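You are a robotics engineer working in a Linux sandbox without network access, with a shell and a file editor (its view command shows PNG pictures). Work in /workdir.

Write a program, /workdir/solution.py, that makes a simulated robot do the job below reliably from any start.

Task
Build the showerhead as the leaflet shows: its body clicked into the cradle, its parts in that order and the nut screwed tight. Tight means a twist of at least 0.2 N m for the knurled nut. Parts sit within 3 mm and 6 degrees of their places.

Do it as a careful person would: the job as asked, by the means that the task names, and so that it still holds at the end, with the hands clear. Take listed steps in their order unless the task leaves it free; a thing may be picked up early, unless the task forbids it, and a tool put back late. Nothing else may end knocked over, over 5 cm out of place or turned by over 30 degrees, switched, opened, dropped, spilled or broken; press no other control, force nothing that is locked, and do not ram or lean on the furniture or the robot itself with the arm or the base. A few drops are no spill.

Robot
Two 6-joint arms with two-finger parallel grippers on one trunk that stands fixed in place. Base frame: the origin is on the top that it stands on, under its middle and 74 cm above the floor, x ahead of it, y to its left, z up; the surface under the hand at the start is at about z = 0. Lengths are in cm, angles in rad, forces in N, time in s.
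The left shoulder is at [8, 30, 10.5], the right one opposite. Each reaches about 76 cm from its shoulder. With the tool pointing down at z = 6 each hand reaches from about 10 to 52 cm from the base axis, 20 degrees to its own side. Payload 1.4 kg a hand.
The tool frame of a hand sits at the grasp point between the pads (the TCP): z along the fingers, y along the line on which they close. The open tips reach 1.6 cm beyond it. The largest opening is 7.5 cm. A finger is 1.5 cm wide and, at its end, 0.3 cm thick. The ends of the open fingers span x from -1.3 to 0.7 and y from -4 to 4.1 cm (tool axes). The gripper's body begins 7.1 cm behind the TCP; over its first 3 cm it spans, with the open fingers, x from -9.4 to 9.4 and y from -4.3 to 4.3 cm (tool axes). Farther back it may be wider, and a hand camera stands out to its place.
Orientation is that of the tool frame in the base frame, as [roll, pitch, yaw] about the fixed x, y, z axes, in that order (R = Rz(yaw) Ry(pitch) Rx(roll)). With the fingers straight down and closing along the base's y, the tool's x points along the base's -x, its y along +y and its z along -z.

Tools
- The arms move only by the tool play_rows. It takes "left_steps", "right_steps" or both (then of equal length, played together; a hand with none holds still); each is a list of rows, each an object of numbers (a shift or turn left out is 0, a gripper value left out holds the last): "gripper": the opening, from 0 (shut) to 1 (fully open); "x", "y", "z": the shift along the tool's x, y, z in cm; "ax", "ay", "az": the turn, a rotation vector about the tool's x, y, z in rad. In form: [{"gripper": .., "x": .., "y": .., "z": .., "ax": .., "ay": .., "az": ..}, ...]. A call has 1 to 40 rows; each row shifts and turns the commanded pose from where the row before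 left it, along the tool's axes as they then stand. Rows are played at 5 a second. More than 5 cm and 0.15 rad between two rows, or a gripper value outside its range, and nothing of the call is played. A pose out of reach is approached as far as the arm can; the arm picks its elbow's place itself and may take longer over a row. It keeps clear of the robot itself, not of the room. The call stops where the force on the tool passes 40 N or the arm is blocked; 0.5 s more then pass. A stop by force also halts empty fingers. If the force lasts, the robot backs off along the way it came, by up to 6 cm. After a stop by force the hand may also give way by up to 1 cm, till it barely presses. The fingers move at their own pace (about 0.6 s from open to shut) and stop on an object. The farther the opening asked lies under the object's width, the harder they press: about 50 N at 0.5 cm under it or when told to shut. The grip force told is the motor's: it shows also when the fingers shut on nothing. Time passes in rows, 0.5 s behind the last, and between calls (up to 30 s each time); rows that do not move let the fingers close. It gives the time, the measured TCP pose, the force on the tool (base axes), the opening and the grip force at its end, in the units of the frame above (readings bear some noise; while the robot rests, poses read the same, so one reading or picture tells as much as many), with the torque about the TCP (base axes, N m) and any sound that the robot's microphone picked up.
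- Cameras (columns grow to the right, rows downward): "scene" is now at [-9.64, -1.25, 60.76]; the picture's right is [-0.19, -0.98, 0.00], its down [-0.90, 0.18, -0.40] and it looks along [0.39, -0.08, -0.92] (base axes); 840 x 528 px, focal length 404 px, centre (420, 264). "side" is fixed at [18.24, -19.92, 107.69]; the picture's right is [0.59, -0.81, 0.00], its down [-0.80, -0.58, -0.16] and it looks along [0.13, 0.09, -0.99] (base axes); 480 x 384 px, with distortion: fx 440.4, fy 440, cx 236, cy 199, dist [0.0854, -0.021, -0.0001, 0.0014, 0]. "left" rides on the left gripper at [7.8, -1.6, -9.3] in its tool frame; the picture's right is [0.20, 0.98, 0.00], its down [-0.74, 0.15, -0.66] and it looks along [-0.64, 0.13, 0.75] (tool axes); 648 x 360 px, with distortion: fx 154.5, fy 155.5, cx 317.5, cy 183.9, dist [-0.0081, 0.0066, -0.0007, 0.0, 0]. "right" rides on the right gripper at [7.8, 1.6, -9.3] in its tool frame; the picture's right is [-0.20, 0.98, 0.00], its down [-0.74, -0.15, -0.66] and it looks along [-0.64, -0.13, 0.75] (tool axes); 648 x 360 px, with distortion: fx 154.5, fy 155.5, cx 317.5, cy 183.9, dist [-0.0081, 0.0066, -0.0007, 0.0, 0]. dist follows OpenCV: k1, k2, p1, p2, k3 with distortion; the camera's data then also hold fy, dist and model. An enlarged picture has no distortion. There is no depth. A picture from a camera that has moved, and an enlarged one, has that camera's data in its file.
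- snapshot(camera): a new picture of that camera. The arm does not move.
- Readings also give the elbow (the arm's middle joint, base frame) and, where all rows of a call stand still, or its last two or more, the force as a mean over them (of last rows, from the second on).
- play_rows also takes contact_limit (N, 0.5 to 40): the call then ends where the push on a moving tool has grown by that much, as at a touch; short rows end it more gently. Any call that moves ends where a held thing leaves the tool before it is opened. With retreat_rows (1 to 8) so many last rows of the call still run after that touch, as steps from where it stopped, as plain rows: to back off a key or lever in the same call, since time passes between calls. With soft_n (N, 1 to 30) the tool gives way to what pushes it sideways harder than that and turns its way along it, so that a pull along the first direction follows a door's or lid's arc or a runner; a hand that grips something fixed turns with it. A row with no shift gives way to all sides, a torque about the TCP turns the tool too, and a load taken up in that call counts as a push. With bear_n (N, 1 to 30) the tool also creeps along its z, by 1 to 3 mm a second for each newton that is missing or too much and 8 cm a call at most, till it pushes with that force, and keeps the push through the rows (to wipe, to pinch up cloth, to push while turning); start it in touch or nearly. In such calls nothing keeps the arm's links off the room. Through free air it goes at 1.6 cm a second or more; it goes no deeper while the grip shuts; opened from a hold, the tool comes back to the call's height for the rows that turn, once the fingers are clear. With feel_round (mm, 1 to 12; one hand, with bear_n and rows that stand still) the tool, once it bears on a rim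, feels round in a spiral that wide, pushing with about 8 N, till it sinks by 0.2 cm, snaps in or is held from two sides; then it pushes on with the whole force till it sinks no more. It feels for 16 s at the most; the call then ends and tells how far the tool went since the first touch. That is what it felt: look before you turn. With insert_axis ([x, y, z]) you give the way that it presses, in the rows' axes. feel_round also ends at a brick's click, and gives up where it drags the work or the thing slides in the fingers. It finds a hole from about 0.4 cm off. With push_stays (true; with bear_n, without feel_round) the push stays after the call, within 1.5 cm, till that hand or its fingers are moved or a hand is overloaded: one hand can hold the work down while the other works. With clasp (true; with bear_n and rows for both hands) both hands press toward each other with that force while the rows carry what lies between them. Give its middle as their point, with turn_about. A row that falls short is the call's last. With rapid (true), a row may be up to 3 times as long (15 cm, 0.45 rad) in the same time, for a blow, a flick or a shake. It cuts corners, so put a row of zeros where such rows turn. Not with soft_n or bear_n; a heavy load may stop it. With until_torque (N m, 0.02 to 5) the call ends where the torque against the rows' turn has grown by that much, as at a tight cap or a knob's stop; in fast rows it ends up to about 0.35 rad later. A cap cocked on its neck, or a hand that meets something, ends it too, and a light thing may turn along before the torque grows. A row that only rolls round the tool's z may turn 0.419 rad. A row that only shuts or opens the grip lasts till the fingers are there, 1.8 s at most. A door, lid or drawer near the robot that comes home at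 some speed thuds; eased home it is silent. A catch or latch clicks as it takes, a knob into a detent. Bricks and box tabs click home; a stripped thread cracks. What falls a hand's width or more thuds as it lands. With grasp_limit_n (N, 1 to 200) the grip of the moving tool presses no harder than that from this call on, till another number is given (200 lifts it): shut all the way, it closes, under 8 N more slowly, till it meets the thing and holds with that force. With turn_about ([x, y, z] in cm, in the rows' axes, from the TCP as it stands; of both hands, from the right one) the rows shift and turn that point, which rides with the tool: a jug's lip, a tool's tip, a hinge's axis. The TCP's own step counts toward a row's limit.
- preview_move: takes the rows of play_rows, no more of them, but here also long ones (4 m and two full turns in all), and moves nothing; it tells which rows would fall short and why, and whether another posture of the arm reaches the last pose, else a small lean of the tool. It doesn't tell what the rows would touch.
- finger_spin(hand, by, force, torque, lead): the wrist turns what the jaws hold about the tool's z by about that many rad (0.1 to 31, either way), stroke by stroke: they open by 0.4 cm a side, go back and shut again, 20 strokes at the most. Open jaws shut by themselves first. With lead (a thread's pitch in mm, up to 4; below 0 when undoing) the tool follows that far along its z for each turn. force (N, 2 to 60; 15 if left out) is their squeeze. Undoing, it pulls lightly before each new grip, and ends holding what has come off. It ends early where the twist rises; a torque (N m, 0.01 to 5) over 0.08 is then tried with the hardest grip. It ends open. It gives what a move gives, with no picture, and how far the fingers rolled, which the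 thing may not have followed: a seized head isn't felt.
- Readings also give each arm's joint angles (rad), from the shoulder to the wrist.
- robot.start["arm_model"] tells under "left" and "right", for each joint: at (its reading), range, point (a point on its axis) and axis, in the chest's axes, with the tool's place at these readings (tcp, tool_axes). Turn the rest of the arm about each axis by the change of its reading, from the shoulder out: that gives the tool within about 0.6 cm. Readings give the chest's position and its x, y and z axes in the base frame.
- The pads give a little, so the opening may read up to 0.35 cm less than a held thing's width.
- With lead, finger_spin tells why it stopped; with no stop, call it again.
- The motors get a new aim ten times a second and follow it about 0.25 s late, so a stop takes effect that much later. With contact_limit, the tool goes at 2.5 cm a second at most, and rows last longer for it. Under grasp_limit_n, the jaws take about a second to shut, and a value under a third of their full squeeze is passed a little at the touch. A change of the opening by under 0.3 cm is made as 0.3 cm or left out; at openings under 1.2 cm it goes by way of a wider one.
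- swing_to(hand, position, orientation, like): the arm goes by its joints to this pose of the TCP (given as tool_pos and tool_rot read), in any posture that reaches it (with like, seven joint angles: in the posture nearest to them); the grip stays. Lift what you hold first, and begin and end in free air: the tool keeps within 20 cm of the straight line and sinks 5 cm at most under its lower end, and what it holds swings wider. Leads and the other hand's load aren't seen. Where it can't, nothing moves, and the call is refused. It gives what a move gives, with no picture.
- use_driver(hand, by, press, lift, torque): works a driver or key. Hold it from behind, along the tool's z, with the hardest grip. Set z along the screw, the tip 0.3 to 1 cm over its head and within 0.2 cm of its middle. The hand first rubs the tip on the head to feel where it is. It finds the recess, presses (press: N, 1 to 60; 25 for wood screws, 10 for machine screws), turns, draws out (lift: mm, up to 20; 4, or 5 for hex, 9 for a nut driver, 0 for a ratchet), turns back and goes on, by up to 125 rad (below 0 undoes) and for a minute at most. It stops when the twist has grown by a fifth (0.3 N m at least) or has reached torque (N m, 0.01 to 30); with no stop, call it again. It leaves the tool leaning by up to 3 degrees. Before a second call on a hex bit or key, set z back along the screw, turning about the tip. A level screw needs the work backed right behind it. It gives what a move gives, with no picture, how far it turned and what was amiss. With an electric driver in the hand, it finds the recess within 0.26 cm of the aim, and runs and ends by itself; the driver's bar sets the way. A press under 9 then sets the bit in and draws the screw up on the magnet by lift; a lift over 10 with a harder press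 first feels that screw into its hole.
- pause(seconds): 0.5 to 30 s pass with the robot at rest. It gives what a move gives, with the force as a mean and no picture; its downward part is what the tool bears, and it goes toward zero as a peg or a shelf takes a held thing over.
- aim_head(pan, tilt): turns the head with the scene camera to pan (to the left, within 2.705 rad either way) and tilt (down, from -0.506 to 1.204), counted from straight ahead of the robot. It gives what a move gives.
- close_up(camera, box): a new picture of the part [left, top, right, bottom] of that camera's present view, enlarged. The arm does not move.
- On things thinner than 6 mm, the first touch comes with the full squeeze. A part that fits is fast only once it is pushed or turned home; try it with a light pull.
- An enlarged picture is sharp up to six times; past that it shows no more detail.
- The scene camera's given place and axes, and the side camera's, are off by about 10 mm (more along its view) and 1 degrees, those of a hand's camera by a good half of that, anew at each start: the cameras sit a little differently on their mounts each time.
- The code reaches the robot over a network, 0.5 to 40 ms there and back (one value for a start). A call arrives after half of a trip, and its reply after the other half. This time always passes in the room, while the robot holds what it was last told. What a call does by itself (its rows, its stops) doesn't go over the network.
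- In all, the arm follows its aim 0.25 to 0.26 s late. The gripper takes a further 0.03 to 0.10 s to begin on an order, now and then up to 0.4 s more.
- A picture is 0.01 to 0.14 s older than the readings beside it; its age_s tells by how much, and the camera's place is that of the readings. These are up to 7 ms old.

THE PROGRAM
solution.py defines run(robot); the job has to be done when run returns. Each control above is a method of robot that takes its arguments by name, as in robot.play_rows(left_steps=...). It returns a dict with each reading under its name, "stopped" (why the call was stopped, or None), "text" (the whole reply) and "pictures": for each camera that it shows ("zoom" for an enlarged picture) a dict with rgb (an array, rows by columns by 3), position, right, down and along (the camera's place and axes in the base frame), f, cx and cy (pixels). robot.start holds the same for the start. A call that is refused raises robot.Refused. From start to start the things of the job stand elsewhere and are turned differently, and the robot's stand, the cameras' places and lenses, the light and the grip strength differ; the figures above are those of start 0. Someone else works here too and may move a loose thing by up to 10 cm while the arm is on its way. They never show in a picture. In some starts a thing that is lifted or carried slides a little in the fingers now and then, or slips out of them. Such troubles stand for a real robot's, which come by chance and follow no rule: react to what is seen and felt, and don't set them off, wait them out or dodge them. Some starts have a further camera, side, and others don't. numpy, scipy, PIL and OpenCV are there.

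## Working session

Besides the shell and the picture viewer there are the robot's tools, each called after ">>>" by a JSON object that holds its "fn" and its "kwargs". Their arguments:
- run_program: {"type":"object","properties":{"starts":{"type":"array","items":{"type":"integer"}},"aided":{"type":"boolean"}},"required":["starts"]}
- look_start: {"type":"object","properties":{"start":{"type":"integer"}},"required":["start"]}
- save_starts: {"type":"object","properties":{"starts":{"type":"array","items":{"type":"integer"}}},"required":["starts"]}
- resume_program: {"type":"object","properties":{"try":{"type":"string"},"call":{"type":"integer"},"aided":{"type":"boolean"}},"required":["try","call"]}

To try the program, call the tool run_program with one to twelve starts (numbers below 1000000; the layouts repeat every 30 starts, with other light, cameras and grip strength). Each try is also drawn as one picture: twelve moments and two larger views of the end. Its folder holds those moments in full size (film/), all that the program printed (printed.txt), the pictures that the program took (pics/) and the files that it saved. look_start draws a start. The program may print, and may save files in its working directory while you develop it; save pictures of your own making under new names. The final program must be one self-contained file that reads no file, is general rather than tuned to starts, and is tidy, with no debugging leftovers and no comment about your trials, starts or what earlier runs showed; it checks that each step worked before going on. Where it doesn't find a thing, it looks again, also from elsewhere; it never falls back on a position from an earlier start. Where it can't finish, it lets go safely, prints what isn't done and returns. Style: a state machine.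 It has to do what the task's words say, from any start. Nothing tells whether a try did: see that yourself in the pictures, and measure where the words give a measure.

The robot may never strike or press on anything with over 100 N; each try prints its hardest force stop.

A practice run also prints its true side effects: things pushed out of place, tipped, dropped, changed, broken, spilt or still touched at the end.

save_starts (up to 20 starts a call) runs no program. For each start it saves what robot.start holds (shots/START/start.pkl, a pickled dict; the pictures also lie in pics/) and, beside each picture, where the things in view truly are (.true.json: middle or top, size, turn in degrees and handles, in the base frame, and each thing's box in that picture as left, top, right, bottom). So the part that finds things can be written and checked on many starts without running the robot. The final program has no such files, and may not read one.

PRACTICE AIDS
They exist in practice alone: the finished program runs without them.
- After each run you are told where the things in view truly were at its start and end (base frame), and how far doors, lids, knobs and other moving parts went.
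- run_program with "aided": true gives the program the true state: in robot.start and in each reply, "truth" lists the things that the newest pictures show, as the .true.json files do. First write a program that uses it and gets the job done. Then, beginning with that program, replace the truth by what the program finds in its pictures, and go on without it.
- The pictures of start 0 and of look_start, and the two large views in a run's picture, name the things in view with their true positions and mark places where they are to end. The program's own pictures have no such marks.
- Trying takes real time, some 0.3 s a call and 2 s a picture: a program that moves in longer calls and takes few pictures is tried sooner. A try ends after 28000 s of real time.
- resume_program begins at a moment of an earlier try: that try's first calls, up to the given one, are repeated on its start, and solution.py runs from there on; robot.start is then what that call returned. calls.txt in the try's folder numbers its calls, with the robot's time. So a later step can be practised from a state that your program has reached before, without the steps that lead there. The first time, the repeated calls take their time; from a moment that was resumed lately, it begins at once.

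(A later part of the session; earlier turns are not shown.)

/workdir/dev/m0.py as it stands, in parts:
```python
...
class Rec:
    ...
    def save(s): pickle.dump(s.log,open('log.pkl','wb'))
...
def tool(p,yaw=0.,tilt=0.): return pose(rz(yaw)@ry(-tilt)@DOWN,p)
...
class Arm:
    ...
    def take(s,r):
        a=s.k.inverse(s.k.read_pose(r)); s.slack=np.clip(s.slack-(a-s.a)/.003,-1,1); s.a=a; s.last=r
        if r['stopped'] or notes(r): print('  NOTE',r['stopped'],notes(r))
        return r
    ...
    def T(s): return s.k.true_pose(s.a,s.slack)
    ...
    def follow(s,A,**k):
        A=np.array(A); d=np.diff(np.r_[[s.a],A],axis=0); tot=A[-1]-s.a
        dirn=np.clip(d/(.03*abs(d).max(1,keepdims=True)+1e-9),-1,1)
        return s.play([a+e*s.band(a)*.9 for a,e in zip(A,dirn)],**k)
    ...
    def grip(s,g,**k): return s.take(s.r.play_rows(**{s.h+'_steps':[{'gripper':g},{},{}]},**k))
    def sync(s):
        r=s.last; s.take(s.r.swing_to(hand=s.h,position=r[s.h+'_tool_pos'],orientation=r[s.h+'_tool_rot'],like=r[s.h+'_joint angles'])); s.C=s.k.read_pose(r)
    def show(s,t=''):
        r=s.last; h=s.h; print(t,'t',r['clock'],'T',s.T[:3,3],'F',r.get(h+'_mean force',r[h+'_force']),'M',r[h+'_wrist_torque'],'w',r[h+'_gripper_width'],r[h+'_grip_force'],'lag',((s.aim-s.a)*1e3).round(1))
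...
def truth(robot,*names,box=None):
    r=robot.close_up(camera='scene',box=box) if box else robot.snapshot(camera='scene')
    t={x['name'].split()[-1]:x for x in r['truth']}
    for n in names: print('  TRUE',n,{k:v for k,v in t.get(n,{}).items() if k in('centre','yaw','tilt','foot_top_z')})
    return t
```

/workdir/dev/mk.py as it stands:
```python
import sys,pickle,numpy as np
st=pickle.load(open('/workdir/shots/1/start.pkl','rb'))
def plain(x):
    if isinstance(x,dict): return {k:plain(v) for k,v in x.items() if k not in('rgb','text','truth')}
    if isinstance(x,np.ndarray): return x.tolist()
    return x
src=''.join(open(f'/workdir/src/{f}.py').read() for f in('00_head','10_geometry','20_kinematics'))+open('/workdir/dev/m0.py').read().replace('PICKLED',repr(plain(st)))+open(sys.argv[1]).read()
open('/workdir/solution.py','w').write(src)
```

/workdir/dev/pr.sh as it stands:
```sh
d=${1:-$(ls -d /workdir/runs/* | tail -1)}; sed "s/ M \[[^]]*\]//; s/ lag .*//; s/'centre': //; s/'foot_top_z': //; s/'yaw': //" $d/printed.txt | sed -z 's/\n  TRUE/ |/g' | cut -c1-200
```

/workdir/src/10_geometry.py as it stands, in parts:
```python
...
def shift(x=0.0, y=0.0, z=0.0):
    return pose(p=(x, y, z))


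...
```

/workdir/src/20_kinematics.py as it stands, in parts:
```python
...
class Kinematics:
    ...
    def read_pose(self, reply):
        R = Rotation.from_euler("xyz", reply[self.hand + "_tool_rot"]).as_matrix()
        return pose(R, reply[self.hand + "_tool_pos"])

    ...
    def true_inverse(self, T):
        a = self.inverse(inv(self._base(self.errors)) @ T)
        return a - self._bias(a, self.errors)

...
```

View /workdir/tmp/m.png

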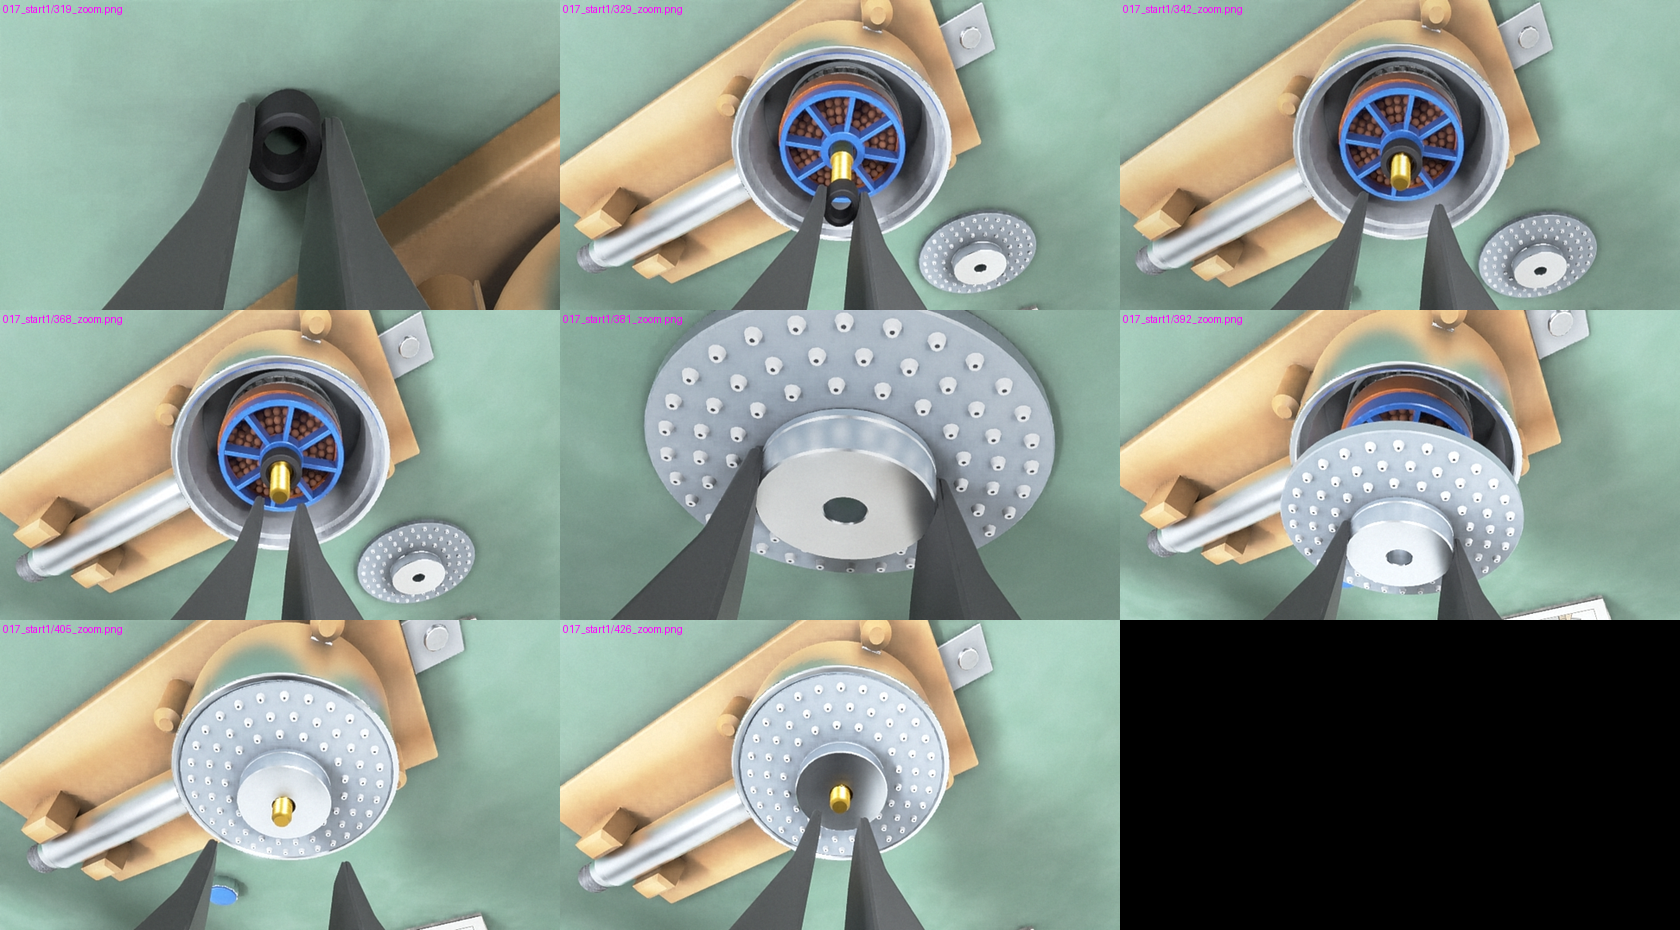

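>>> {"fn": "resume_program", "kwargs": {"try": "runs/017_start1", "call": 385, "aided": true}}

```text
start 1: the program ran to its end; ended at 552 s after 54 calls; force stops 0; side effects: sh plate is still touched; picture: runs/018_start1/film.png
truly, at the start (base frame, cm): mesh strainer middle [6.5, 16.2, 0.4], turned -173.0 degrees; pleated filter middle [54.2, 22.1, 0.5], turned -55.0 degrees; bead cartridge middle [15.3, -0.2, 0.5], turned -121.0 degrees; spray rotor middle [48.8, 32.8, 0.4], turned 5.0 degrees; spindle seal middle [22.6, 4.3, 0.4], turned 35.0 degrees; spray plate middle [46.2, 10.9, 0.8], turned -170.0 degrees; showerhead body middle [39.4, -31.3, 3.5], turned -145.0 degrees; knurled nut middle [41.8, -4.7, 0.7], turned 174.0 degrees; showerhead leaflet middle [65.5, -6.9, 13.3], turned -88.0 degrees
truly, at the end (base frame, cm): mesh strainer middle [31.0, 8.0, 2.3], turned 158.0 degrees; pleated filter middle [31.0, 8.1, 3.2], turned -87.0 degrees; bead cartridge middle [30.9, 8.0, 4.2], turned -89.0 degrees; spray rotor middle [31.0, 8.1, 5.1], turned -40.0 degrees; spindle seal middle [31.0, 8.0, 6.1], turned 51.0 degrees; spray plate middle [31.0, 7.9, 6.5], turned 168.0 degrees; showerhead body middle [31.0, 0.4, 4.7], turned -90.0 degrees; knurled nut middle [33.6, 9.3, 7.6], turned 109.0 degrees; showerhead leaflet middle [65.5, -6.9, 13.3], turned -88.0 degrees
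.48/15 7.20/32 8.28/2 7.01/17
gripped t 430.9 T [37.394 13.61   2.783] F [3.17, -2.08, 11.2] M [-0.1, 0.23, 0.03] w 2.77 53.8 lag [  1.2  32.2  33.6 -72.5  29.3  -4.3]
  TRUE nut {'centre': [37.4, 13.3, 1.4], 'yaw': -169.0, 'tilt': 39, 'foot_top_z': [-0.2, 3.0]}
  settle 0.49/8
  TRUE nut {'centre': [31.2, 8.1, 9.9], 'yaw': -168.0, 'tilt': 39, 'foot_top_z': [8.3, 11.5]}
z 8.3 t 437.8 T [30.965  8.329 10.854] F [5.68, -5.02, 2.41] M [0.05, 0.07, 0.07] w 2.77 53.9 lag [  5.4 -26.2  16.9 -14.7 -13.5 -10.8]
  TRUE nut {'centre': [31.2, 8.1, 9.4], 'yaw': -168.0, 'tilt': 39, 'foot_top_z': [7.8, 11.0]}
z 8.0 t 439.0 T [30.966  8.344 10.697] F [6.22, -5.39, 3.43] M [-0.04, 0.1, 0.0] w 2.77 54.1 lag [  1.3 -20.8  15.9 -13.8  12.5  10.1]
  TRUE nut {'centre': [31.2, 8.1, 9.3], 'yaw': -169.0, 'tilt': 39, 'foot_top_z': [7.7, 10.9]}
z 7.7 t 440.1 T [30.957  8.335 10.668] F [5.78, -4.97, 4.54] M [0.09, 0.04, 0.03] w 2.77 53.9 lag [  5.6 -16.   20.5 -18.5 -13.2 -10.9]
  TRUE nut {'centre': [31.2, 8.1, 9.3], 'yaw': -169.0, 'tilt': 39, 'foot_top_z': [7.7, 10.8]}
z 7.5 t 441.5 T [30.994  8.311 10.584] F [3.22, -2.94, 7.87] M [0.02, 0.03, -0.07] w 2.77 53.8 lag [  5.9  18.7  27.2 -23.4  -4.7   9.3]
  TRUE nut {'centre': [31.2, 8.1, 9.2], 'yaw': -169.0, 'tilt': 39, 'foot_top_z': [7.6, 10.8]}
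  NOTE None ['fingers rolled: 1.501', 'strokes: 2']
spun t 448.6 T [31.412  7.813  9.633] F [3.05, -2.28, 2.75] M [0.05, -0.01, 0.04] w 4.45 0.0 lag [ 136.1  139.2 -169.3   53.2   -7.7 1347.3]
  TRUE nut {'centre': [32.5, 7.9, 8.4], 'yaw': 117.0, 'tilt': 30, 'foot_top_z': [6.8, 9.9]}
  TRUE plate {'centre': [31.0, 8.0, 6.6], 'yaw': 164.0, 'tilt': 1, 'foot_top_z': [5.6, 7.5]}
  NOTE the arm has no room for the strokes ['fingers rolled: 0.052', 'strokes: 3', 'stopped: the arm has no room for the strokes']
spun t 484.1 T [30.982  7.748  8.676] F [5.4, -3.9, 1.9] M [0.04, 0.08, 0.05] w 3.72 9.4 lag [ 131.2  213.9 -299.9   63.7   -7.3 2026.5]
  TRUE nut {'centre': [33.5, 9.3, 7.6], 'yaw': 105.0, 'tilt': 32, 'foot_top_z': [6.1, 9.1]}
  TRUE plate {'centre': [31.0, 7.9, 6.6], 'yaw': 166.0, 'tilt': 2, 'foot_top_z': [5.6, 7.5]}
  NOTE None ['fingers rolled: 0.052', 'strokes: 3']
spun t 552.0 T [30.671  8.857  8.05 ] F [0.8, 0.95, 5.49] M [-0.05, 0.03, 0.01] w 7.49 0.1 lag [ 142.4  233.8 -355.4   82.9  -51.6 2023. ]
  TRUE nut {'centre': [33.6, 9.3, 7.6], 'yaw': 109.0, 'tilt': 30, 'foot_top_z': [6.1, 9.0]}
  TRUE plate {'centre': [31.0, 7.9, 6.5], 'yaw': 168.0, 'tilt': 1, 'foot_top_z': [5.6, 7.4]}
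```

```bash
cd /workdir; sh dev/pr.sh; grep NOTE $(ls -d runs/* | tail -1)/printed.txt; tail -22 $(ls -d runs/* | tail -1)/calls.txt | tr '\n' ' '
```

```text
  settle 12.88/22 9.94/18 1.07/4 0.74/7
  settle 0.69/1
  settle 9.14/22 9.10/20 8.36/6 | nut {[37.7, 14.0, 1.3], -178.0, 'tilt': 31, [0.0, 2.7]}
  settle 2.46/5 0.61/3
  settle 8.14/2 8.00/14 7.73/29 8.40/4 7.48/15 7.20/32 8.28/2 7.01/17
gripped t 430.9 T [37.394 13.61   2.783] F [3.17, -2.08, 11.2] w 2.77 53.8 | nut {[37.4, 13.3, 1.4], -169.0, 'tilt': 39, [-0.2, 3.0]}
  settle 0.49/8 | nut {[31.2, 8.1, 9.9], -168.0, 'tilt': 39, [8.3, 11.5]}
z 8.3 t 437.8 T [30.965  8.329 10.854] F [5.68, -5.02, 2.41] w 2.77 53.9 | nut {[31.2, 8.1, 9.4], -168.0, 'tilt': 39, [7.8, 11.0]}
z 8.0 t 439.0 T [30.966  8.344 10.697] F [6.22, -5.39, 3.43] w 2.77 54.1 | nut {[31.2, 8.1, 9.3], -169.0, 'tilt': 39, [7.7, 10.9]}
z 7.7 t 440.1 T [30.957  8.335 10.668] F [5.78, -4.97, 4.54] w 2.77 53.9 | nut {[31.2, 8.1, 9.3], -169.0, 'tilt': 39, [7.7, 10.8]}
z 7.5 t 441.5 T [30.994  8.311 10.584] F [3.22, -2.94, 7.87] w 2.77 53.8 | nut {[31.2, 8.1, 9.2], -169.0, 'tilt': 39, [7.6, 10.8]}
  NOTE None ['fingers rolled: 1.501', 'strokes: 2']
spun t 448.6 T [31.412  7.813  9.633] F [3.05, -2.28, 2.75] w 4.45 0.0 | nut {[32.5, 7.9, 8.4], 117.0, 'tilt': 30, [6.8, 9.9]} | plate {[31.0, 8.0, 6.6], 164.0, 'tilt': 1, [5.6, 7.5]}
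  NOTE the arm has no room for the strokes ['fingers rolled: 0.052', 'strokes: 3', 'stopped: the arm has no room for the strokes']
spun t 484.1 T [30.982  7.748  8.676] F [5.4, -3.9, 1.9] w 3.72 9.4 | nut {[33.5, 9.3, 7.6], 105.0, 'tilt': 32, [6.1, 9.1]} | plate {[31.0, 7.9, 6.6], 166.0, 'tilt': 2, [5.6, 7.5]}
  NOTE None ['fingers rolled: 0.052', 'strokes: 3']
spun t 552.0 T [30.671  8.857  8.05 ] F [0.8, 0.95, 5.49] w 7.49 0.1 | nut {[33.6, 9.3, 7.6], 109.0, 'tilt': 30, [6.1, 9.0]} | plate {[31.0, 7.9, 6.5], 168.0, 'tilt': 1, [5.6, 7.4]}
  NOTE None ['fingers rolled: 1.501', 'strokes: 2']
  NOTE the arm has no room for the strokes ['fingers rolled: 0.052', 'strokes: 3', 'stopped: the arm has no room for the strokes']
  NOTE None ['fingers rolled: 0.052', 'strokes: 3']
418 433.7 s play_rows 419 435.2 s play_rows 420 436.6 s play_rows 421 436.6 s close_up 422 436.6 s close_up 423 437.8 s play_rows 424 437.8 s close_up 425 439.0 s play_rows 426 439.0 s close_up 427 440.1 s play_rows 428 440.2 s close_up 429 441.5 s play_rows 430 441.6 s close_up 431 448.6 s finger_spin 432 448.6 s close_up 433 448.6 s close_up 434 484.1 s finger_spin 435 484.1 s close_up 436 484.1 s close_up 437 552.0 s finger_spin 438 552.0 s close_up 439 552.1 s close_up 
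```

```bash
cd /workdir; sed -i 's/c=(38,14); T=pad(\[\*c,.9\],az,.35)/c=(36,21); az2=az; az=-.3; T=pad([*c,.9],az,.35)/; s/tt=truth(robot,.nut.)\[.nut.\]; held/az=az2; tt=truth(robot,"nut")["nut"]; held/; s/by=(1.5,6,31)\[i\]/by=(1.5,6,20)[i]/' dev/e11.py; grep -n "az" dev/e11.py | cut -c1-150; python dev/mk.py dev/e11.py
```

```text
8:    L=Arm(robot,'left'); L.sync(); az=np.arctan2(C[1]-30,C[0]-6)
12:    c=(36,21); az2=az; az=-.3; T=pad([*c,.9],az,.35); L.joint(shift(z=9.5)@T); L.line(shift(z=.5)@T); L.settle(shift(z=.3)@T,.1,3); L.line(T); L.gr
13:    c=truth(robot,'nut')['nut']['centre'][:2]; T=pad([*c,1.0],az,0); up=shift(z=9.5)@T
15:    az=az2; tt=truth(robot,"nut")["nut"]; held=inv(L.T)@flat(*tt['centre'][:2],heading(L.T)); at=lambda z:flat(*C,az+PI,z)@inv(held)
```

>>> {"fn": "resume_program", "kwargs": {"try": "runs/017_start1", "call": 385, "aided": true}}

```text
start 1: the program ran to its end; ended at 542 s after 52 calls; force stops 0; side effects: sh plate is still touched; picture: runs/019_start1/film.png
truly, at the start (base frame, cm): mesh strainer middle [6.5, 16.2, 0.4], turned -173.0 degrees; pleated filter middle [54.2, 22.1, 0.5], turned -55.0 degrees; bead cartridge middle [15.3, -0.2, 0.5], turned -121.0 degrees; spray rotor middle [48.8, 32.8, 0.4], turned 5.0 degrees; spindle seal middle [22.6, 4.3, 0.4], turned 35.0 degrees; spray plate middle [46.2, 10.9, 0.8], turned -170.0 degrees; showerhead body middle [39.4, -31.3, 3.5], turned -145.0 degrees; knurled nut middle [41.8, -4.7, 0.7], turned 174.0 degrees; showerhead leaflet middle [65.5, -6.9, 13.3], turned -88.0 degrees
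truly, at the end (base frame, cm): spray plate middle [31.0, 7.9, 6.5], turned 156.0 degrees; showerhead body middle [31.0, 0.4, 4.7], turned -90.0 degrees; knurled nut middle [31.0, 8.0, 8.7], turned 102.0 degrees; showerhead leaflet middle [65.5, -6.9, 13.3], turned -88.0 degrees
ttle 0.53/2
gripped t 424.6 T [35.898 20.916  2.008] F [-0.78, 0.79, 3.2] M [-0.06, -0.04, -0.08] w 2.62 53.7 lag [ -1.3  17.8  13.  -11.2   7.1   4.8]
  TRUE nut {'centre': [35.8, 20.9, 0.7], 'yaw': -159.0, 'tilt': 0, 'foot_top_z': [0.0, 1.5]}
  settle 2.48/4 0.62/8 1.26/12 0.69/8 0.26/9
  TRUE nut {'centre': [30.9, 8.0, 9.3], 'yaw': 177.0, 'tilt': 1, 'foot_top_z': [8.6, 10.0]}
z 8.3 t 436.9 T [31.036  7.997 10.137] F [4.65, -4.6, 2.42] M [0.09, 0.04, -0.01] w 2.62 53.6 lag [  6.6 -25.6  17.7 -16.3 -15.8  -4.6]
  TRUE nut {'centre': [31.0, 8.0, 8.8], 'yaw': -174.0, 'tilt': 0, 'foot_top_z': [8.1, 9.6]}
z 8.0 t 438.1 T [30.999  8.008 10.055] F [6.01, -4.77, 3.48] M [-0.02, 0.16, -0.05] w 2.62 53.9 lag [  5.7 -24.9  25.3 -25.5 -14.8   9.4]
  TRUE nut {'centre': [31.0, 8.0, 8.7], 'yaw': -174.0, 'tilt': 0, 'foot_top_z': [8.0, 9.5]}
z 7.7 t 439.4 T [30.988  8.006 10.039] F [6.2, -5.65, 4.7] M [0.11, 0.18, 0.06] w 2.62 54.2 lag [  4.8 -18.5  28.7 -29.5 -12.7  -9.2]
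  TRUE nut {'centre': [31.0, 8.0, 8.7], 'yaw': -175.0, 'tilt': 0, 'foot_top_z': [8.0, 9.5]}
z 7.5 t 440.8 T [30.998  8.007 10.   ] F [4.45, -3.34, 7.2] M [-0.05, 0.19, -0.06] w 2.62 53.9 lag [  5.3  -1.6  35.1 -35.8  -2.5  11.8]
  TRUE nut {'centre': [31.0, 8.0, 8.7], 'yaw': -175.0, 'tilt': 0, 'foot_top_z': [8.0, 9.5]}
  NOTE None ['fingers rolled: 1.501', 'strokes: 2']
spun t 447.7 T [31.122  8.06   9.586] F [1.49, -2.1, 2.8] M [0.03, 0.07, 0.03] w 4.14 0.1 lag [ 128.3  151.8 -184.8   41.1    7.  1357. ]
  TRUE nut {'centre': [31.0, 8.0, 8.7], 'yaw': 102.0, 'tilt': 0, 'foot_top_z': [8.0, 9.4]}
  TRUE plate {'centre': [31.0, 8.0, 6.6], 'yaw': 174.0, 'tilt': 1, 'foot_top_z': [5.7, 7.5]}
  NOTE None ['fingers rolled: 0.052', 'strokes: 3']
spun t 508.0 T [30.848  7.887  7.857] F [-0.13, 1.23, 3.0] M [-0.01, 0.09, -0.02] w 7.49 0.0 lag [ 128.   242.3 -366.3  117.5    2.4 2039.4]
  TRUE nut {'centre': [31.0, 8.0, 8.7], 'yaw': 102.0, 'tilt': 0, 'foot_top_z': [8.0, 9.4]}
  TRUE plate {'centre': [31.0, 8.1, 6.5], 'yaw': 174.0, 'tilt': 1, 'foot_top_z': [5.7, 7.4]}
  NOTE the arm has no room for the strokes ['fingers rolled: 0.052', 'strokes: 3', 'stopped: the arm has no room for the strokes']
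spun t 541.5 T [31.382  7.995  7.922] F [4.2, -4.2, 2.4] M [-0.02, 0.07, 0.07] w 3.69 13.1 lag [ 128.2  216.6 -335.5   95.   -26.9 2041. ]
  TRUE nut {'centre': [31.0, 8.0, 8.7], 'yaw': 102.0, 'tilt': 0, 'foot_top_z': [8.0, 9.4]}
  TRUE plate {'centre': [31.0, 7.9, 6.5], 'yaw': 156.0, 'tilt': 1, 'foot_top_z': [5.6, 7.4]}
```

```bash
cd /workdir; sh dev/pr.sh; grep NOTE $(ls -d runs/* | tail -1)/printed.txt; tail -22 $(ls -d runs/* | tail -1)/calls.txt | tr '\n' ' '
```

```text
  settle 13.41/33 6.26/11 0.97/2
  settle 1.51/1 0.47/0
  settle 1.86/11 1.66/13 1.45/16 | nut {[35.8, 21.0, 0.7], -159.0, 'tilt': 0, [0.0, 1.5]}
  settle 1.46/2 1.18/3 1.12/2 0.95/2
  settle 0.53/2
gripped t 424.6 T [35.898 20.916  2.008] F [-0.78, 0.79, 3.2] w 2.62 53.7 | nut {[35.8, 20.9, 0.7], -159.0, 'tilt': 0, [0.0, 1.5]}
  settle 2.48/4 0.62/8 1.26/12 0.69/8 0.26/9 | nut {[30.9, 8.0, 9.3], 177.0, 'tilt': 1, [8.6, 10.0]}
z 8.3 t 436.9 T [31.036  7.997 10.137] F [4.65, -4.6, 2.42] w 2.62 53.6 | nut {[31.0, 8.0, 8.8], -174.0, 'tilt': 0, [8.1, 9.6]}
z 8.0 t 438.1 T [30.999  8.008 10.055] F [6.01, -4.77, 3.48] w 2.62 53.9 | nut {[31.0, 8.0, 8.7], -174.0, 'tilt': 0, [8.0, 9.5]}
z 7.7 t 439.4 T [30.988  8.006 10.039] F [6.2, -5.65, 4.7] w 2.62 54.2 | nut {[31.0, 8.0, 8.7], -175.0, 'tilt': 0, [8.0, 9.5]}
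z 7.5 t 440.8 T [30.998  8.007 10.   ] F [4.45, -3.34, 7.2] w 2.62 53.9 | nut {[31.0, 8.0, 8.7], -175.0, 'tilt': 0, [8.0, 9.5]}
  NOTE None ['fingers rolled: 1.501', 'strokes: 2']
spun t 447.7 T [31.122  8.06   9.586] F [1.49, -2.1, 2.8] w 4.14 0.1 | nut {[31.0, 8.0, 8.7], 102.0, 'tilt': 0, [8.0, 9.4]} | plate {[31.0, 8.0, 6.6], 174.0, 'tilt': 1, [5.7, 7.5]}
  NOTE None ['fingers rolled: 0.052', 'strokes: 3']
spun t 508.0 T [30.848  7.887  7.857] F [-0.13, 1.23, 3.0] w 7.49 0.0 | nut {[31.0, 8.0, 8.7], 102.0, 'tilt': 0, [8.0, 9.4]} | plate {[31.0, 8.1, 6.5], 174.0, 'tilt': 1, [5.7, 7.4]}
  NOTE the arm has no room for the strokes ['fingers rolled: 0.052', 'strokes: 3', 'stopped: the arm has no room for the strokes']
spun t 541.5 T [31.382  7.995  7.922] F [4.2, -4.2, 2.4] w 3.69 13.1 | nut {[31.0, 8.0, 8.7], 102.0, 'tilt': 0, [8.0, 9.4]} | plate {[31.0, 7.9, 6.5], 156.0, 'tilt': 1, [5.6, 7.4]}
  NOTE None ['fingers rolled: 1.501', 'strokes: 2']
  NOTE None ['fingers rolled: 0.052', 'strokes: 3']
  NOTE the arm has no room for the strokes ['fingers rolled: 0.052', 'strokes: 3', 'stopped: the arm has no room for the strokes']
416 433.4 s play_rows 417 434.5 s play_rows 418 435.6 s play_rows 419 435.7 s close_up 420 435.7 s close_up 421 436.9 s play_rows 422 436.9 s close_up 423 438.1 s play_rows 424 438.1 s close_up 425 439.4 s play_rows 426 439.5 s close_up 427 440.8 s play_rows 428 440.9 s close_up 429 447.7 s finger_spin 430 447.8 s close_up 431 447.8 s close_up 432 508.0 s finger_spin 433 508.0 s close_up 434 508.1 s close_up 435 541.5 s finger_spin 436 541.5 s close_up 437 541.5 s close_up 
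```

```bash
cd /workdir; cat > dev/e12.py <<'E'
def run(robot):
    robot=Rec(robot)
    try: go(robot)
    finally: robot.save()
def pad(p,yaw,tilt): return tool(p,yaw,tilt)@shift(-.15,0,-1.05)
box=[350,170,450,260]; C=np.array([31.0,8.02])
def go(robot):
    L=Arm(robot,'left'); az=np.arctan2(C[1]-30,C[0]-6)
    v=L.k.read_pose(L.last)[:3,:3].T@[0,0,.8]; L.take(robot.play_rows(left_steps=[dict(zip('xyz',map(float,v))),{},{'gripper':.52},{},{}])); L.sync()
    z=8.0; span=1.6; at=lambda z,t:pad([*C,z+1.05],az+t,0)
    def arc(z0,z1,t0,t1,step=.14,**k):
        n=int(abs(t1-t0)/step)+1
        return L.follow([L.k.true_inverse(at(z0+(z1-z0)*i/n,t0+(t1-t0)*i/n)) for i in range(1,n+1)],**k)
    t=0
    for i in range(20):
        arc(z,z,t,span); L.show('back'); L.grip(0,grasp_limit_n=20); L.show('shut'); z=truth(robot,'nut',box=box)['nut']['centre'][2]-.72
        r=arc(z,z-.06,span,-span,until_torque=.3); t=-span; L.show('turned'); z=truth(robot,'nut',box=box)['nut']['centre'][2]-.72
        if r['stopped']: break
        L.grip(.52)
    for i in range(14):
        L.take(robot.play_rows(left_steps=[{'az':.02},{},{}])); L.show('more'); print('   a6',L.a[5].round(3),L.last['left_wrist_torque']); truth(robot,'nut',box=box)
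        if abs(L.last['left_wrist_torque'][2])>1.1: break
E
python dev/mk.py dev/e12.py
```

```text
(no output)
```

>>> {"fn": "resume_program", "kwargs": {"try": "runs/019_start1", "call": 428, "aided": true}}

```text
start 1: the program ran to its end; ended at 658 s after 107 calls; force stops 0; side effects: none; picture: runs/020_start1/film.png
truly, at the start (base frame, cm): mesh strainer middle [6.5, 16.2, 0.4], turned -173.0 degrees; pleated filter middle [54.2, 22.1, 0.5], turned -55.0 degrees; bead cartridge middle [15.3, -0.2, 0.5], turned -121.0 degrees; spray rotor middle [48.8, 32.8, 0.4], turned 5.0 degrees; spindle seal middle [22.6, 4.3, 0.4], turned 35.0 degrees; spray plate middle [46.2, 10.9, 0.8], turned -170.0 degrees; showerhead body middle [39.4, -31.3, 3.5], turned -145.0 degrees; knurled nut middle [41.8, -4.7, 0.7], turned 174.0 degrees; showerhead leaflet middle [65.5, -6.9, 13.3], turned -88.0 degrees
truly, at the end (base frame, cm): spray plate middle [31.0, 8.0, 6.5], turned 160.0 degrees; showerhead body middle [31.0, 0.4, 4.7], turned -90.0 degrees; knurled nut middle [31.0, 8.0, 8.0], turned -177.0 degrees; showerhead leaflet middle [65.5, -6.9, 13.3], turned -88.0 degrees
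0, 8.0, 8.0], 'yaw': -177.0, 'tilt': 0, 'foot_top_z': [7.3, 8.7]}
more t 648.3 T [32.333  8.574 10.37 ] F [-2.54, 2.73, -1.11] M [0.0, 0.05, -0.01] w 0.0 22.2 lag [ -243.5  -160.9   248.6   -89.9    -9.3 -2100.2]
   a6 0.605 [0.0, 0.05, -0.01]
  TRUE nut {'centre': [31.0, 8.0, 8.0], 'yaw': -177.0, 'tilt': 0, 'foot_top_z': [7.3, 8.7]}
more t 649.5 T [32.305  8.596 10.369] F [-3.48, 3.37, -1.78] M [-0.01, -0.02, 0.08] w 0.0 21.5 lag [ -241.7  -161.5   249.4   -90.3    -9.3 -2083.8]
   a6 0.589 [-0.01, -0.02, 0.08]
  TRUE nut {'centre': [31.0, 8.0, 8.0], 'yaw': -177.0, 'tilt': 0, 'foot_top_z': [7.3, 8.7]}
more t 650.7 T [32.268  8.624 10.347] F [-3.57, 3.52, -1.5] M [0.01, -0.02, 0.06] w 0.0 21.7 lag [ -239.6  -161.2   248.    -88.5    -9.8 -2064.9]
   a6 0.57 [0.01, -0.02, 0.06]
  TRUE nut {'centre': [31.0, 8.0, 8.0], 'yaw': -177.0, 'tilt': 0, 'foot_top_z': [7.3, 8.7]}
more t 651.9 T [32.212  8.619 10.348] F [-3.37, 3.29, -1.64] M [-0.02, -0.01, 0.05] w 0.0 22.5 lag [ -236.7  -160.7   247.4   -87.8   -10.3 -2048.7]
   a6 0.554 [-0.02, -0.01, 0.05]
  TRUE nut {'centre': [31.0, 8.0, 8.0], 'yaw': -177.0, 'tilt': 0, 'foot_top_z': [7.3, 8.7]}
more t 653.1 T [32.23   8.629 10.368] F [-5.75, 4.69, -2.56] M [-0.02, 0.0, 0.03] w 0.0 21.9 lag [ -235.3  -163.7   252.6   -91.     -9.8 -2030.1]
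   a6 0.535 [-0.02, 0.0, 0.03]
  TRUE nut {'centre': [31.0, 8.0, 8.0], 'yaw': -177.0, 'tilt': 0, 'foot_top_z': [7.3, 8.7]}
more t 654.2 T [32.199  8.629 10.377] F [-5.74, 4.95, -3.03] M [0.0, -0.02, 0.09] w 0.0 21.8 lag [ -233.   -164.5   254.2   -92.     -9.8 -2013.5]
   a6 0.519 [0.0, -0.02, 0.09]
  TRUE nut {'centre': [31.0, 8.0, 8.0], 'yaw': -177.0, 'tilt': 0, 'foot_top_z': [7.3, 8.7]}
more t 655.4 T [32.166  8.632 10.393] F [-5.72, 4.63, -2.56] M [0.0, -0.02, 0.03] w 0.0 21.6 lag [ -230.5  -162.7   252.6   -89.6   -11.2 -1999. ]
   a6 0.504 [0.0, -0.02, 0.03]
  TRUE nut {'centre': [31.0, 8.0, 8.0], 'yaw': -177.0, 'tilt': 0, 'foot_top_z': [7.3, 8.7]}
more t 656.6 T [32.122  8.663 10.435] F [-5.72, 4.92, -3.1] M [0.0, -0.03, 0.06] w 0.0 21.9 lag [ -228.   -161.2   252.7   -89.6    -9.8 -1974.5]
   a6 0.48 [0.0, -0.03, 0.06]
  TRUE nut {'centre': [31.0, 8.0, 8.0], 'yaw': -177.0, 'tilt': 0, 'foot_top_z': [7.3, 8.7]}
more t 657.8 T [32.101  8.673 10.44 ] F [-5.85, 5.05, -2.72] M [0.01, 0.0, 0.05] w 0.0 22.6 lag [ -226.4  -161.7   253.7   -90.3    -9.8 -1961.1]
   a6 0.466 [0.01, 0.0, 0.05]
  TRUE nut {'centre': [31.0, 8.0, 8.0], 'yaw': -177.0, 'tilt': 0, 'foot_top_z': [7.3, 8.7]}
```

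```bash
cd /workdir; d=$(ls -d runs/* | tail -1); sed "s/'centre': //; s/'foot_top_z': //; s/'yaw': //; s/'tilt': //" $d/printed.txt | sed -z 's/\n  TRUE/ |/g' | grep -v "^back" | cut -c1-230
```

```text
shut t 448.9 T [30.987  8.013  9.846] F [4.93, -4.31, 1.88] M [0.09, 0.03, -0.06] w 2.7 15.8 lag [  5.4 -23.5  14.8 -12.5   2.1  11.1] | nut {[31.0, 8.0, 8.7], 177.0, 0, [8.0, 9.5]}
turned t 454.7 T [31.028  8.003  9.819] F [4.06, -4.25, 2.17] M [-0.01, -0.19, 0.06] w 2.7 16.4 lag [ -5.5 -22.3  15.8 -10.2   1.2 -18.7] | nut {[31.0, 8.0, 8.7], -2.0, 0, [7.9, 9.4]}
shut t 464.2 T [31.033  8.069  9.843] F [4.42, -4.16, 1.35] M [0.09, 0.03, -0.1] w 2.7 16.4 lag [  2.9 -22.7  14.3 -12.    4.2  12.7] | nut {[31.0, 8.0, 8.7], -2.0, 0, [7.9, 9.4]}
turned t 470.0 T [31.019  7.994  9.84 ] F [3.95, -4.34, 1.62] M [-0.06, -0.1, 0.14] w 2.66 15.8 lag [ -7.5 -20.2  14.8  -8.9   6.  -18.6] | nut {[31.0, 8.0, 8.6], 179.0, 0, [7.9, 9.3]}
shut t 479.7 T [31.004  8.051  9.866] F [4.88, -4.25, 1.95] M [0.14, 0.05, -0.08] w 2.7 16.2 lag [  2.  -24.8  21.7 -20.5   5.8  13.7] | nut {[31.0, 8.0, 8.6], 179.0, 0, [7.9, 9.3]}
turned t 486.0 T [30.979  7.974  9.84 ] F [4.67, -4.9, 2.07] M [0.03, 0.11, 0.06] w 2.66 16.2 lag [ -7.1 -17.3  15.4 -11.4   7.8 -12. ] | nut {[31.0, 8.0, 8.5], 1.0, 0, [7.8, 9.3]}
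shut t 495.7 T [31.047  8.064  9.812] F [3.88, -3.81, 1.11] M [0.1, 0.04, -0.09] w 2.66 16.4 lag [  0.9 -25.9  24.7 -22.5   5.7  16.8] | nut {[31.0, 8.0, 8.5], 1.0, 0, [7.8, 9.3]}
turned t 501.6 T [31.     7.934  9.788] F [3.96, -5.48, 1.85] M [-0.07, -0.14, 0.12] w 2.66 15.7 lag [ -7.  -22.1  23.5 -17.5   8.1 -16.1] | nut {[31.0, 8.0, 8.5], -179.0, 0, [7.8, 9.2]}
shut t 511.3 T [31.099  8.136  9.959] F [4.71, -4.23, 1.68] M [0.09, 0.12, -0.08] w 2.66 16.4 lag [ -2.  -25.1  29.  -27.8   6.7  17.8] | nut {[31.0, 8.0, 8.5], -178.0, 0, [7.8, 9.2]}
turned t 517.1 T [30.979  7.893  9.907] F [3.29, -4.71, 1.85] M [-0.06, -0.19, 0.09] w 2.66 16.3 lag [ -7.8 -22.4  29.2 -22.5  12.1 -18.2] | nut {[31.0, 8.0, 8.4], 2.0, 0, [7.7, 9.2]}
shut t 526.8 T [31.152  8.138  9.87 ] F [5.41, -4.51, 1.83] M [0.12, 0.09, -0.09] w 2.66 16.2 lag [ -2.3 -31.1  37.2 -34.8   5.   19.1] | nut {[31.0, 8.0, 8.4], 2.0, 0, [7.7, 9.2]}
turned t 532.5 T [30.973  7.894  9.795] F [3.14, -4.84, 1.68] M [-0.11, -0.24, 0.1] w 2.66 16.3 lag [ -9.3 -27.5  35.6 -30.8  15.6 -10.4] | nut {[31.0, 8.0, 8.4], -179.0, 0, [7.6, 9.1]}
shut t 542.4 T [31.158  8.172  9.933] F [4.35, -4.1, 1.66] M [-0.06, -0.08, 0.0] w 2.66 16.3 lag [ -3.9 -30.4  38.8 -36.4   6.   21.7] | nut {[31.0, 8.0, 8.4], -178.0, 0, [7.6, 9.1]}
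turned t 548.2 T [31.022  7.935  9.918] F [3.27, -5.34, 2.73] M [-0.01, -0.14, 0.09] w 2.66 15.9 lag [-13.1 -24.5  37.2 -32.2  19.3  -8.7] | nut {[31.0, 8.0, 8.3], 2.0, 0, [7.6, 9.0]}
shut t 557.9 T [31.195  8.203  9.877] F [4.23, -3.83, 1.44] M [0.13, 0.1, -0.06] w 2.66 15.7 lag [ -4.1 -32.6  43.  -41.2   4.6  22. ] | nut {[31.0, 8.0, 8.3], 2.0, 0, [7.6, 9.0]}
turned t 564.2 T [31.     7.888  9.835] F [2.71, -4.83, 2.11] M [-0.05, -0.05, 0.07] w 2.62 16.2 lag [-12.3 -28.8  43.6 -39.2  20.7  -6.2] | nut {[31.0, 8.0, 8.2], -178.0, 0, [7.5, 9.0]}
shut t 573.6 T [31.25   8.285  9.81 ] F [4.04, -3.46, 1.08] M [-0.01, 0.02, -0.07] w 2.66 16.0 lag [ -6.2 -32.6  44.8 -42.9   3.6  22. ] | nut {[31.0, 8.0, 8.2], -177.0, 0, [7.5, 9.0]}
turned t 579.4 T [30.952  7.858  9.789] F [3.11, -5.41, 2.09] M [-0.07, -0.2, 0.1] w 2.62 16.1 lag [-11.8 -30.1  47.9 -43.9  22.9  -8.6] | nut {[31.0, 8.0, 8.2], 2.0, 0, [7.4, 8.9]}
shut t 589.1 T [31.286  8.306  9.85 ] F [4.29, -3.44, 1.32] M [0.01, -0.03, -0.06] w 2.66 16.1 lag [ -8.4 -36.   50.9 -47.7   4.2  26.3] | nut {[31.0, 8.0, 8.2], 2.0, 0, [7.4, 8.9]}
turned t 595.5 T [30.952  7.829  9.832] F [2.88, -5.31, 2.34] M [-0.07, 0.02, 0.13] w 2.62 16.2 lag [-13.8 -32.8  54.8 -50.9  28.   -4.4] | nut {[31.0, 8.0, 8.1], -178.0, 0, [7.4, 8.8]}
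shut t 605.2 T [31.298  8.311  9.777] F [4.1, -3.6, 0.82] M [0.05, 0.06, -0.11] w 2.66 15.9 lag [ -8.2 -36.2  52.2 -49.6   3.1  25.1] | nut {[31.0, 8.0, 8.1], -178.0, 0, [7.4, 8.8]}
turned t 612.2 T [30.945  7.801  9.708] F [2.67, -5.17, 2.08] M [-0.11, -0.18, 0.14] w 2.62 17.0 lag [-15.1 -34.   55.3 -49.6  32.2  -9.9] | nut {[31.0, 8.0, 8.0], 4.0, 0, [7.3, 8.8]}
shut t 622.1 T [31.374  8.385  9.762] F [4.45, -3.85, 1.57] M [0.09, 0.05, -0.05] w 2.62 16.6 lag [-11.4 -38.6  58.2 -55.4   3.8  27.4] | nut {[31.0, 8.0, 8.0], 4.0, 0, [7.3, 8.8]}
turned t 627.9 T [30.927  7.777  9.742] F [2.78, -5.82, 2.67] M [-0.1, -0.05, 0.23] w 2.62 16.0 lag [-13.3 -31.9  57.2 -50.5  30.  -14.9] | nut {[31.0, 8.0, 8.0], -174.0, 0, [7.3, 8.7]}
shut t 637.9 T [31.389  8.422  9.802] F [3.46, -2.72, 0.85] M [0.06, 0.11, -0.16] w 2.62 16.5 lag [-13.  -40.   60.8 -58.9   5.3  32. ] | nut {[31.0, 8.0, 8.0], -174.0, 0, [7.3, 8.7]}
  NOTE stopped in row 7 (left hand): the held thing left the tool; the commanded pose is now the measured one ['stopped in row 7 (left hand): the held thing left the tool; the commanded pose is now the measured one']
turned t 641.2 T [32.4    8.213 10.384] F [-0.3, -0.2, 0.5] M [-0.04, -0.01, 0.02] w 0.0 21.6 lag [ -245.6  -160.5   248.4   -90.5   -11.  -2200.1] | nut {[31.0, 8.0, 8.0], -177.0, 0, [7.3, 8.7]}
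more t 642.4 T [32.4    8.214 10.386] F [1.56, -0.69, 0.94] M [0.02, 0.04, 0.07] w 0.0 22.0 lag [ -245.8  -159.8   247.4   -88.9    -9.4 -2196.9]
   a6 0.702 [0.02, 0.04, 0.07] | nut {[31.0, 8.0, 8.0], -177.0, 0, [7.3, 8.7]}
more t 643.6 T [32.398  8.297 10.352] F [0.71, -0.12, 0.45] M [0.0, -0.01, 0.09] w 0.0 22.1 lag [ -245.7  -160.5   246.8   -87.8    -9.4 -2176.9]
   a6 0.682 [0.0, -0.01, 0.09] | nut {[31.0, 8.0, 8.0], -177.0, 0, [7.3, 8.7]}
more t 644.8 T [32.374  8.388 10.369] F [-0.3, 0.63, -0.34] M [-0.02, 0.0, 0.06] w 0.0 22.4 lag [ -245.3  -159.9   246.8   -88.6    -9.4 -2156.3]
   a6 0.662 [-0.02, 0.0, 0.06] | nut {[31.0, 8.0, 8.0], -177.0, 0, [7.3, 8.7]}
more t 646.0 T [32.37   8.431 10.355] F [-0.27, 1.15, -0.32] M [0.03, 0.01, 0.06] w 0.0 21.3 lag [ -244.6  -161.    248.    -88.8    -9.4 -2140. ]
   a6 0.645 [0.03, 0.01, 0.06] | nut {[31.0, 8.0, 8.0], -177.0, 0, [7.3, 8.7]}
more t 647.1 T [32.35   8.47  10.352] F [-0.93, 1.94, -0.46] M [0.0, 0.02, 0.05] w 0.0 22.5 lag [ -243.3  -161.8   249.    -89.3    -9.3 -2121.3]
   a6 0.627 [0.0, 0.02, 0.05] | nut {[31.0, 8.0, 8.0], -177.0, 0, [7.3, 8.7]}
more t 648.3 T [32.333  8.574 10.37 ] F [-2.54, 2.73, -1.11] M [0.0, 0.05, -0.01] w 0.0 22.2 lag [ -243.5  -160.9   248.6   -89.9    -9.3 -2100.2]
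   a6 0.605 [0.0, 0.05, -0.01] | nut {[31.0, 8.0, 8.0], -177.0, 0, [7.3, 8.7]}
more t 649.5 T [32.305  8.596 10.369] F [-3.48, 3.37, -1.78] M [-0.01, -0.02, 0.08] w 0.0 21.5 lag [ -241.7  -161.5   249.4   -90.3    -9.3 -2083.8]
   a6 0.589 [-0.01, -0.02, 0.08] | nut {[31.0, 8.0, 8.0], -177.0, 0, [7.3, 8.7]}
more t 650.7 T [32.268  8.624 10.347] F [-3.57, 3.52, -1.5] M [0.01, -0.02, 0.06] w 0.0 21.7 lag [ -239.6  -161.2   248.    -88.5    -9.8 -2064.9]
   a6 0.57 [0.01, -0.02, 0.06] | nut {[31.0, 8.0, 8.0], -177.0, 0, [7.3, 8.7]}
more t 651.9 T [32.212  8.619 10.348] F [-3.37, 3.29, -1.64] M [-0.02, -0.01, 0.05] w 0.0 22.5 lag [ -236.7  -160.7   247.4   -87.8   -10.3 -2048.7]
   a6 0.554 [-0.02, -0.01, 0.05] | nut {[31.0, 8.0, 8.0], -177.0, 0, [7.3, 8.7]}
more t 653.1 T [32.23   8.629 10.368] F [-5.75, 4.69, -2.56] M [-0.02, 0.0, 0.03] w 0.0 21.9 lag [ -235.3  -163.7   252.6   -91.     -9.8 -2030.1]
   a6 0.535 [-0.02, 0.0, 0.03] | nut {[31.0, 8.0, 8.0], -177.0, 0, [7.3, 8.7]}
more t 654.2 T [32.199  8.629 10.377] F [-5.74, 4.95, -3.03] M [0.0, -0.02, 0.09] w 0.0 21.8 lag [ -233.   -164.5   254.2   -92.     -9.8 -2013.5]
   a6 0.519 [0.0, -0.02, 0.09] | nut {[31.0, 8.0, 8.0], -177.0, 0, [7.3, 8.7]}
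more t 655.4 T [32.166  8.632 10.393] F [-5.72, 4.63, -2.56] M [0.0, -0.02, 0.03] w 0.0 21.6 lag [ -230.5  -162.7   252.6   -89.6   -11.2 -1999. ]
   a6 0.504 [0.0, -0.02, 0.03] | nut {[31.0, 8.0, 8.0], -177.0, 0, [7.3, 8.7]}
more t 656.6 T [32.122  8.663 10.435] F [-5.72, 4.92, -3.1] M [0.0, -0.03, 0.06] w 0.0 21.9 lag [ -228.   -161.2   252.7   -89.6    -9.8 -1974.5]
   a6 0.48 [0.0, -0.03, 0.06] | nut {[31.0, 8.0, 8.0], -177.0, 0, [7.3, 8.7]}
more t 657.8 T [32.101  8.673 10.44 ] F [-5.85, 5.05, -2.72] M [0.01, 0.0, 0.05] w 0.0 22.6 lag [ -226.4  -161.7   253.7   -90.3    -9.8 -1961.1]
   a6 0.466 [0.01, 0.0, 0.05] | nut {[31.0, 8.0, 8.0], -177.0, 0, [7.3, 8.7]}
```

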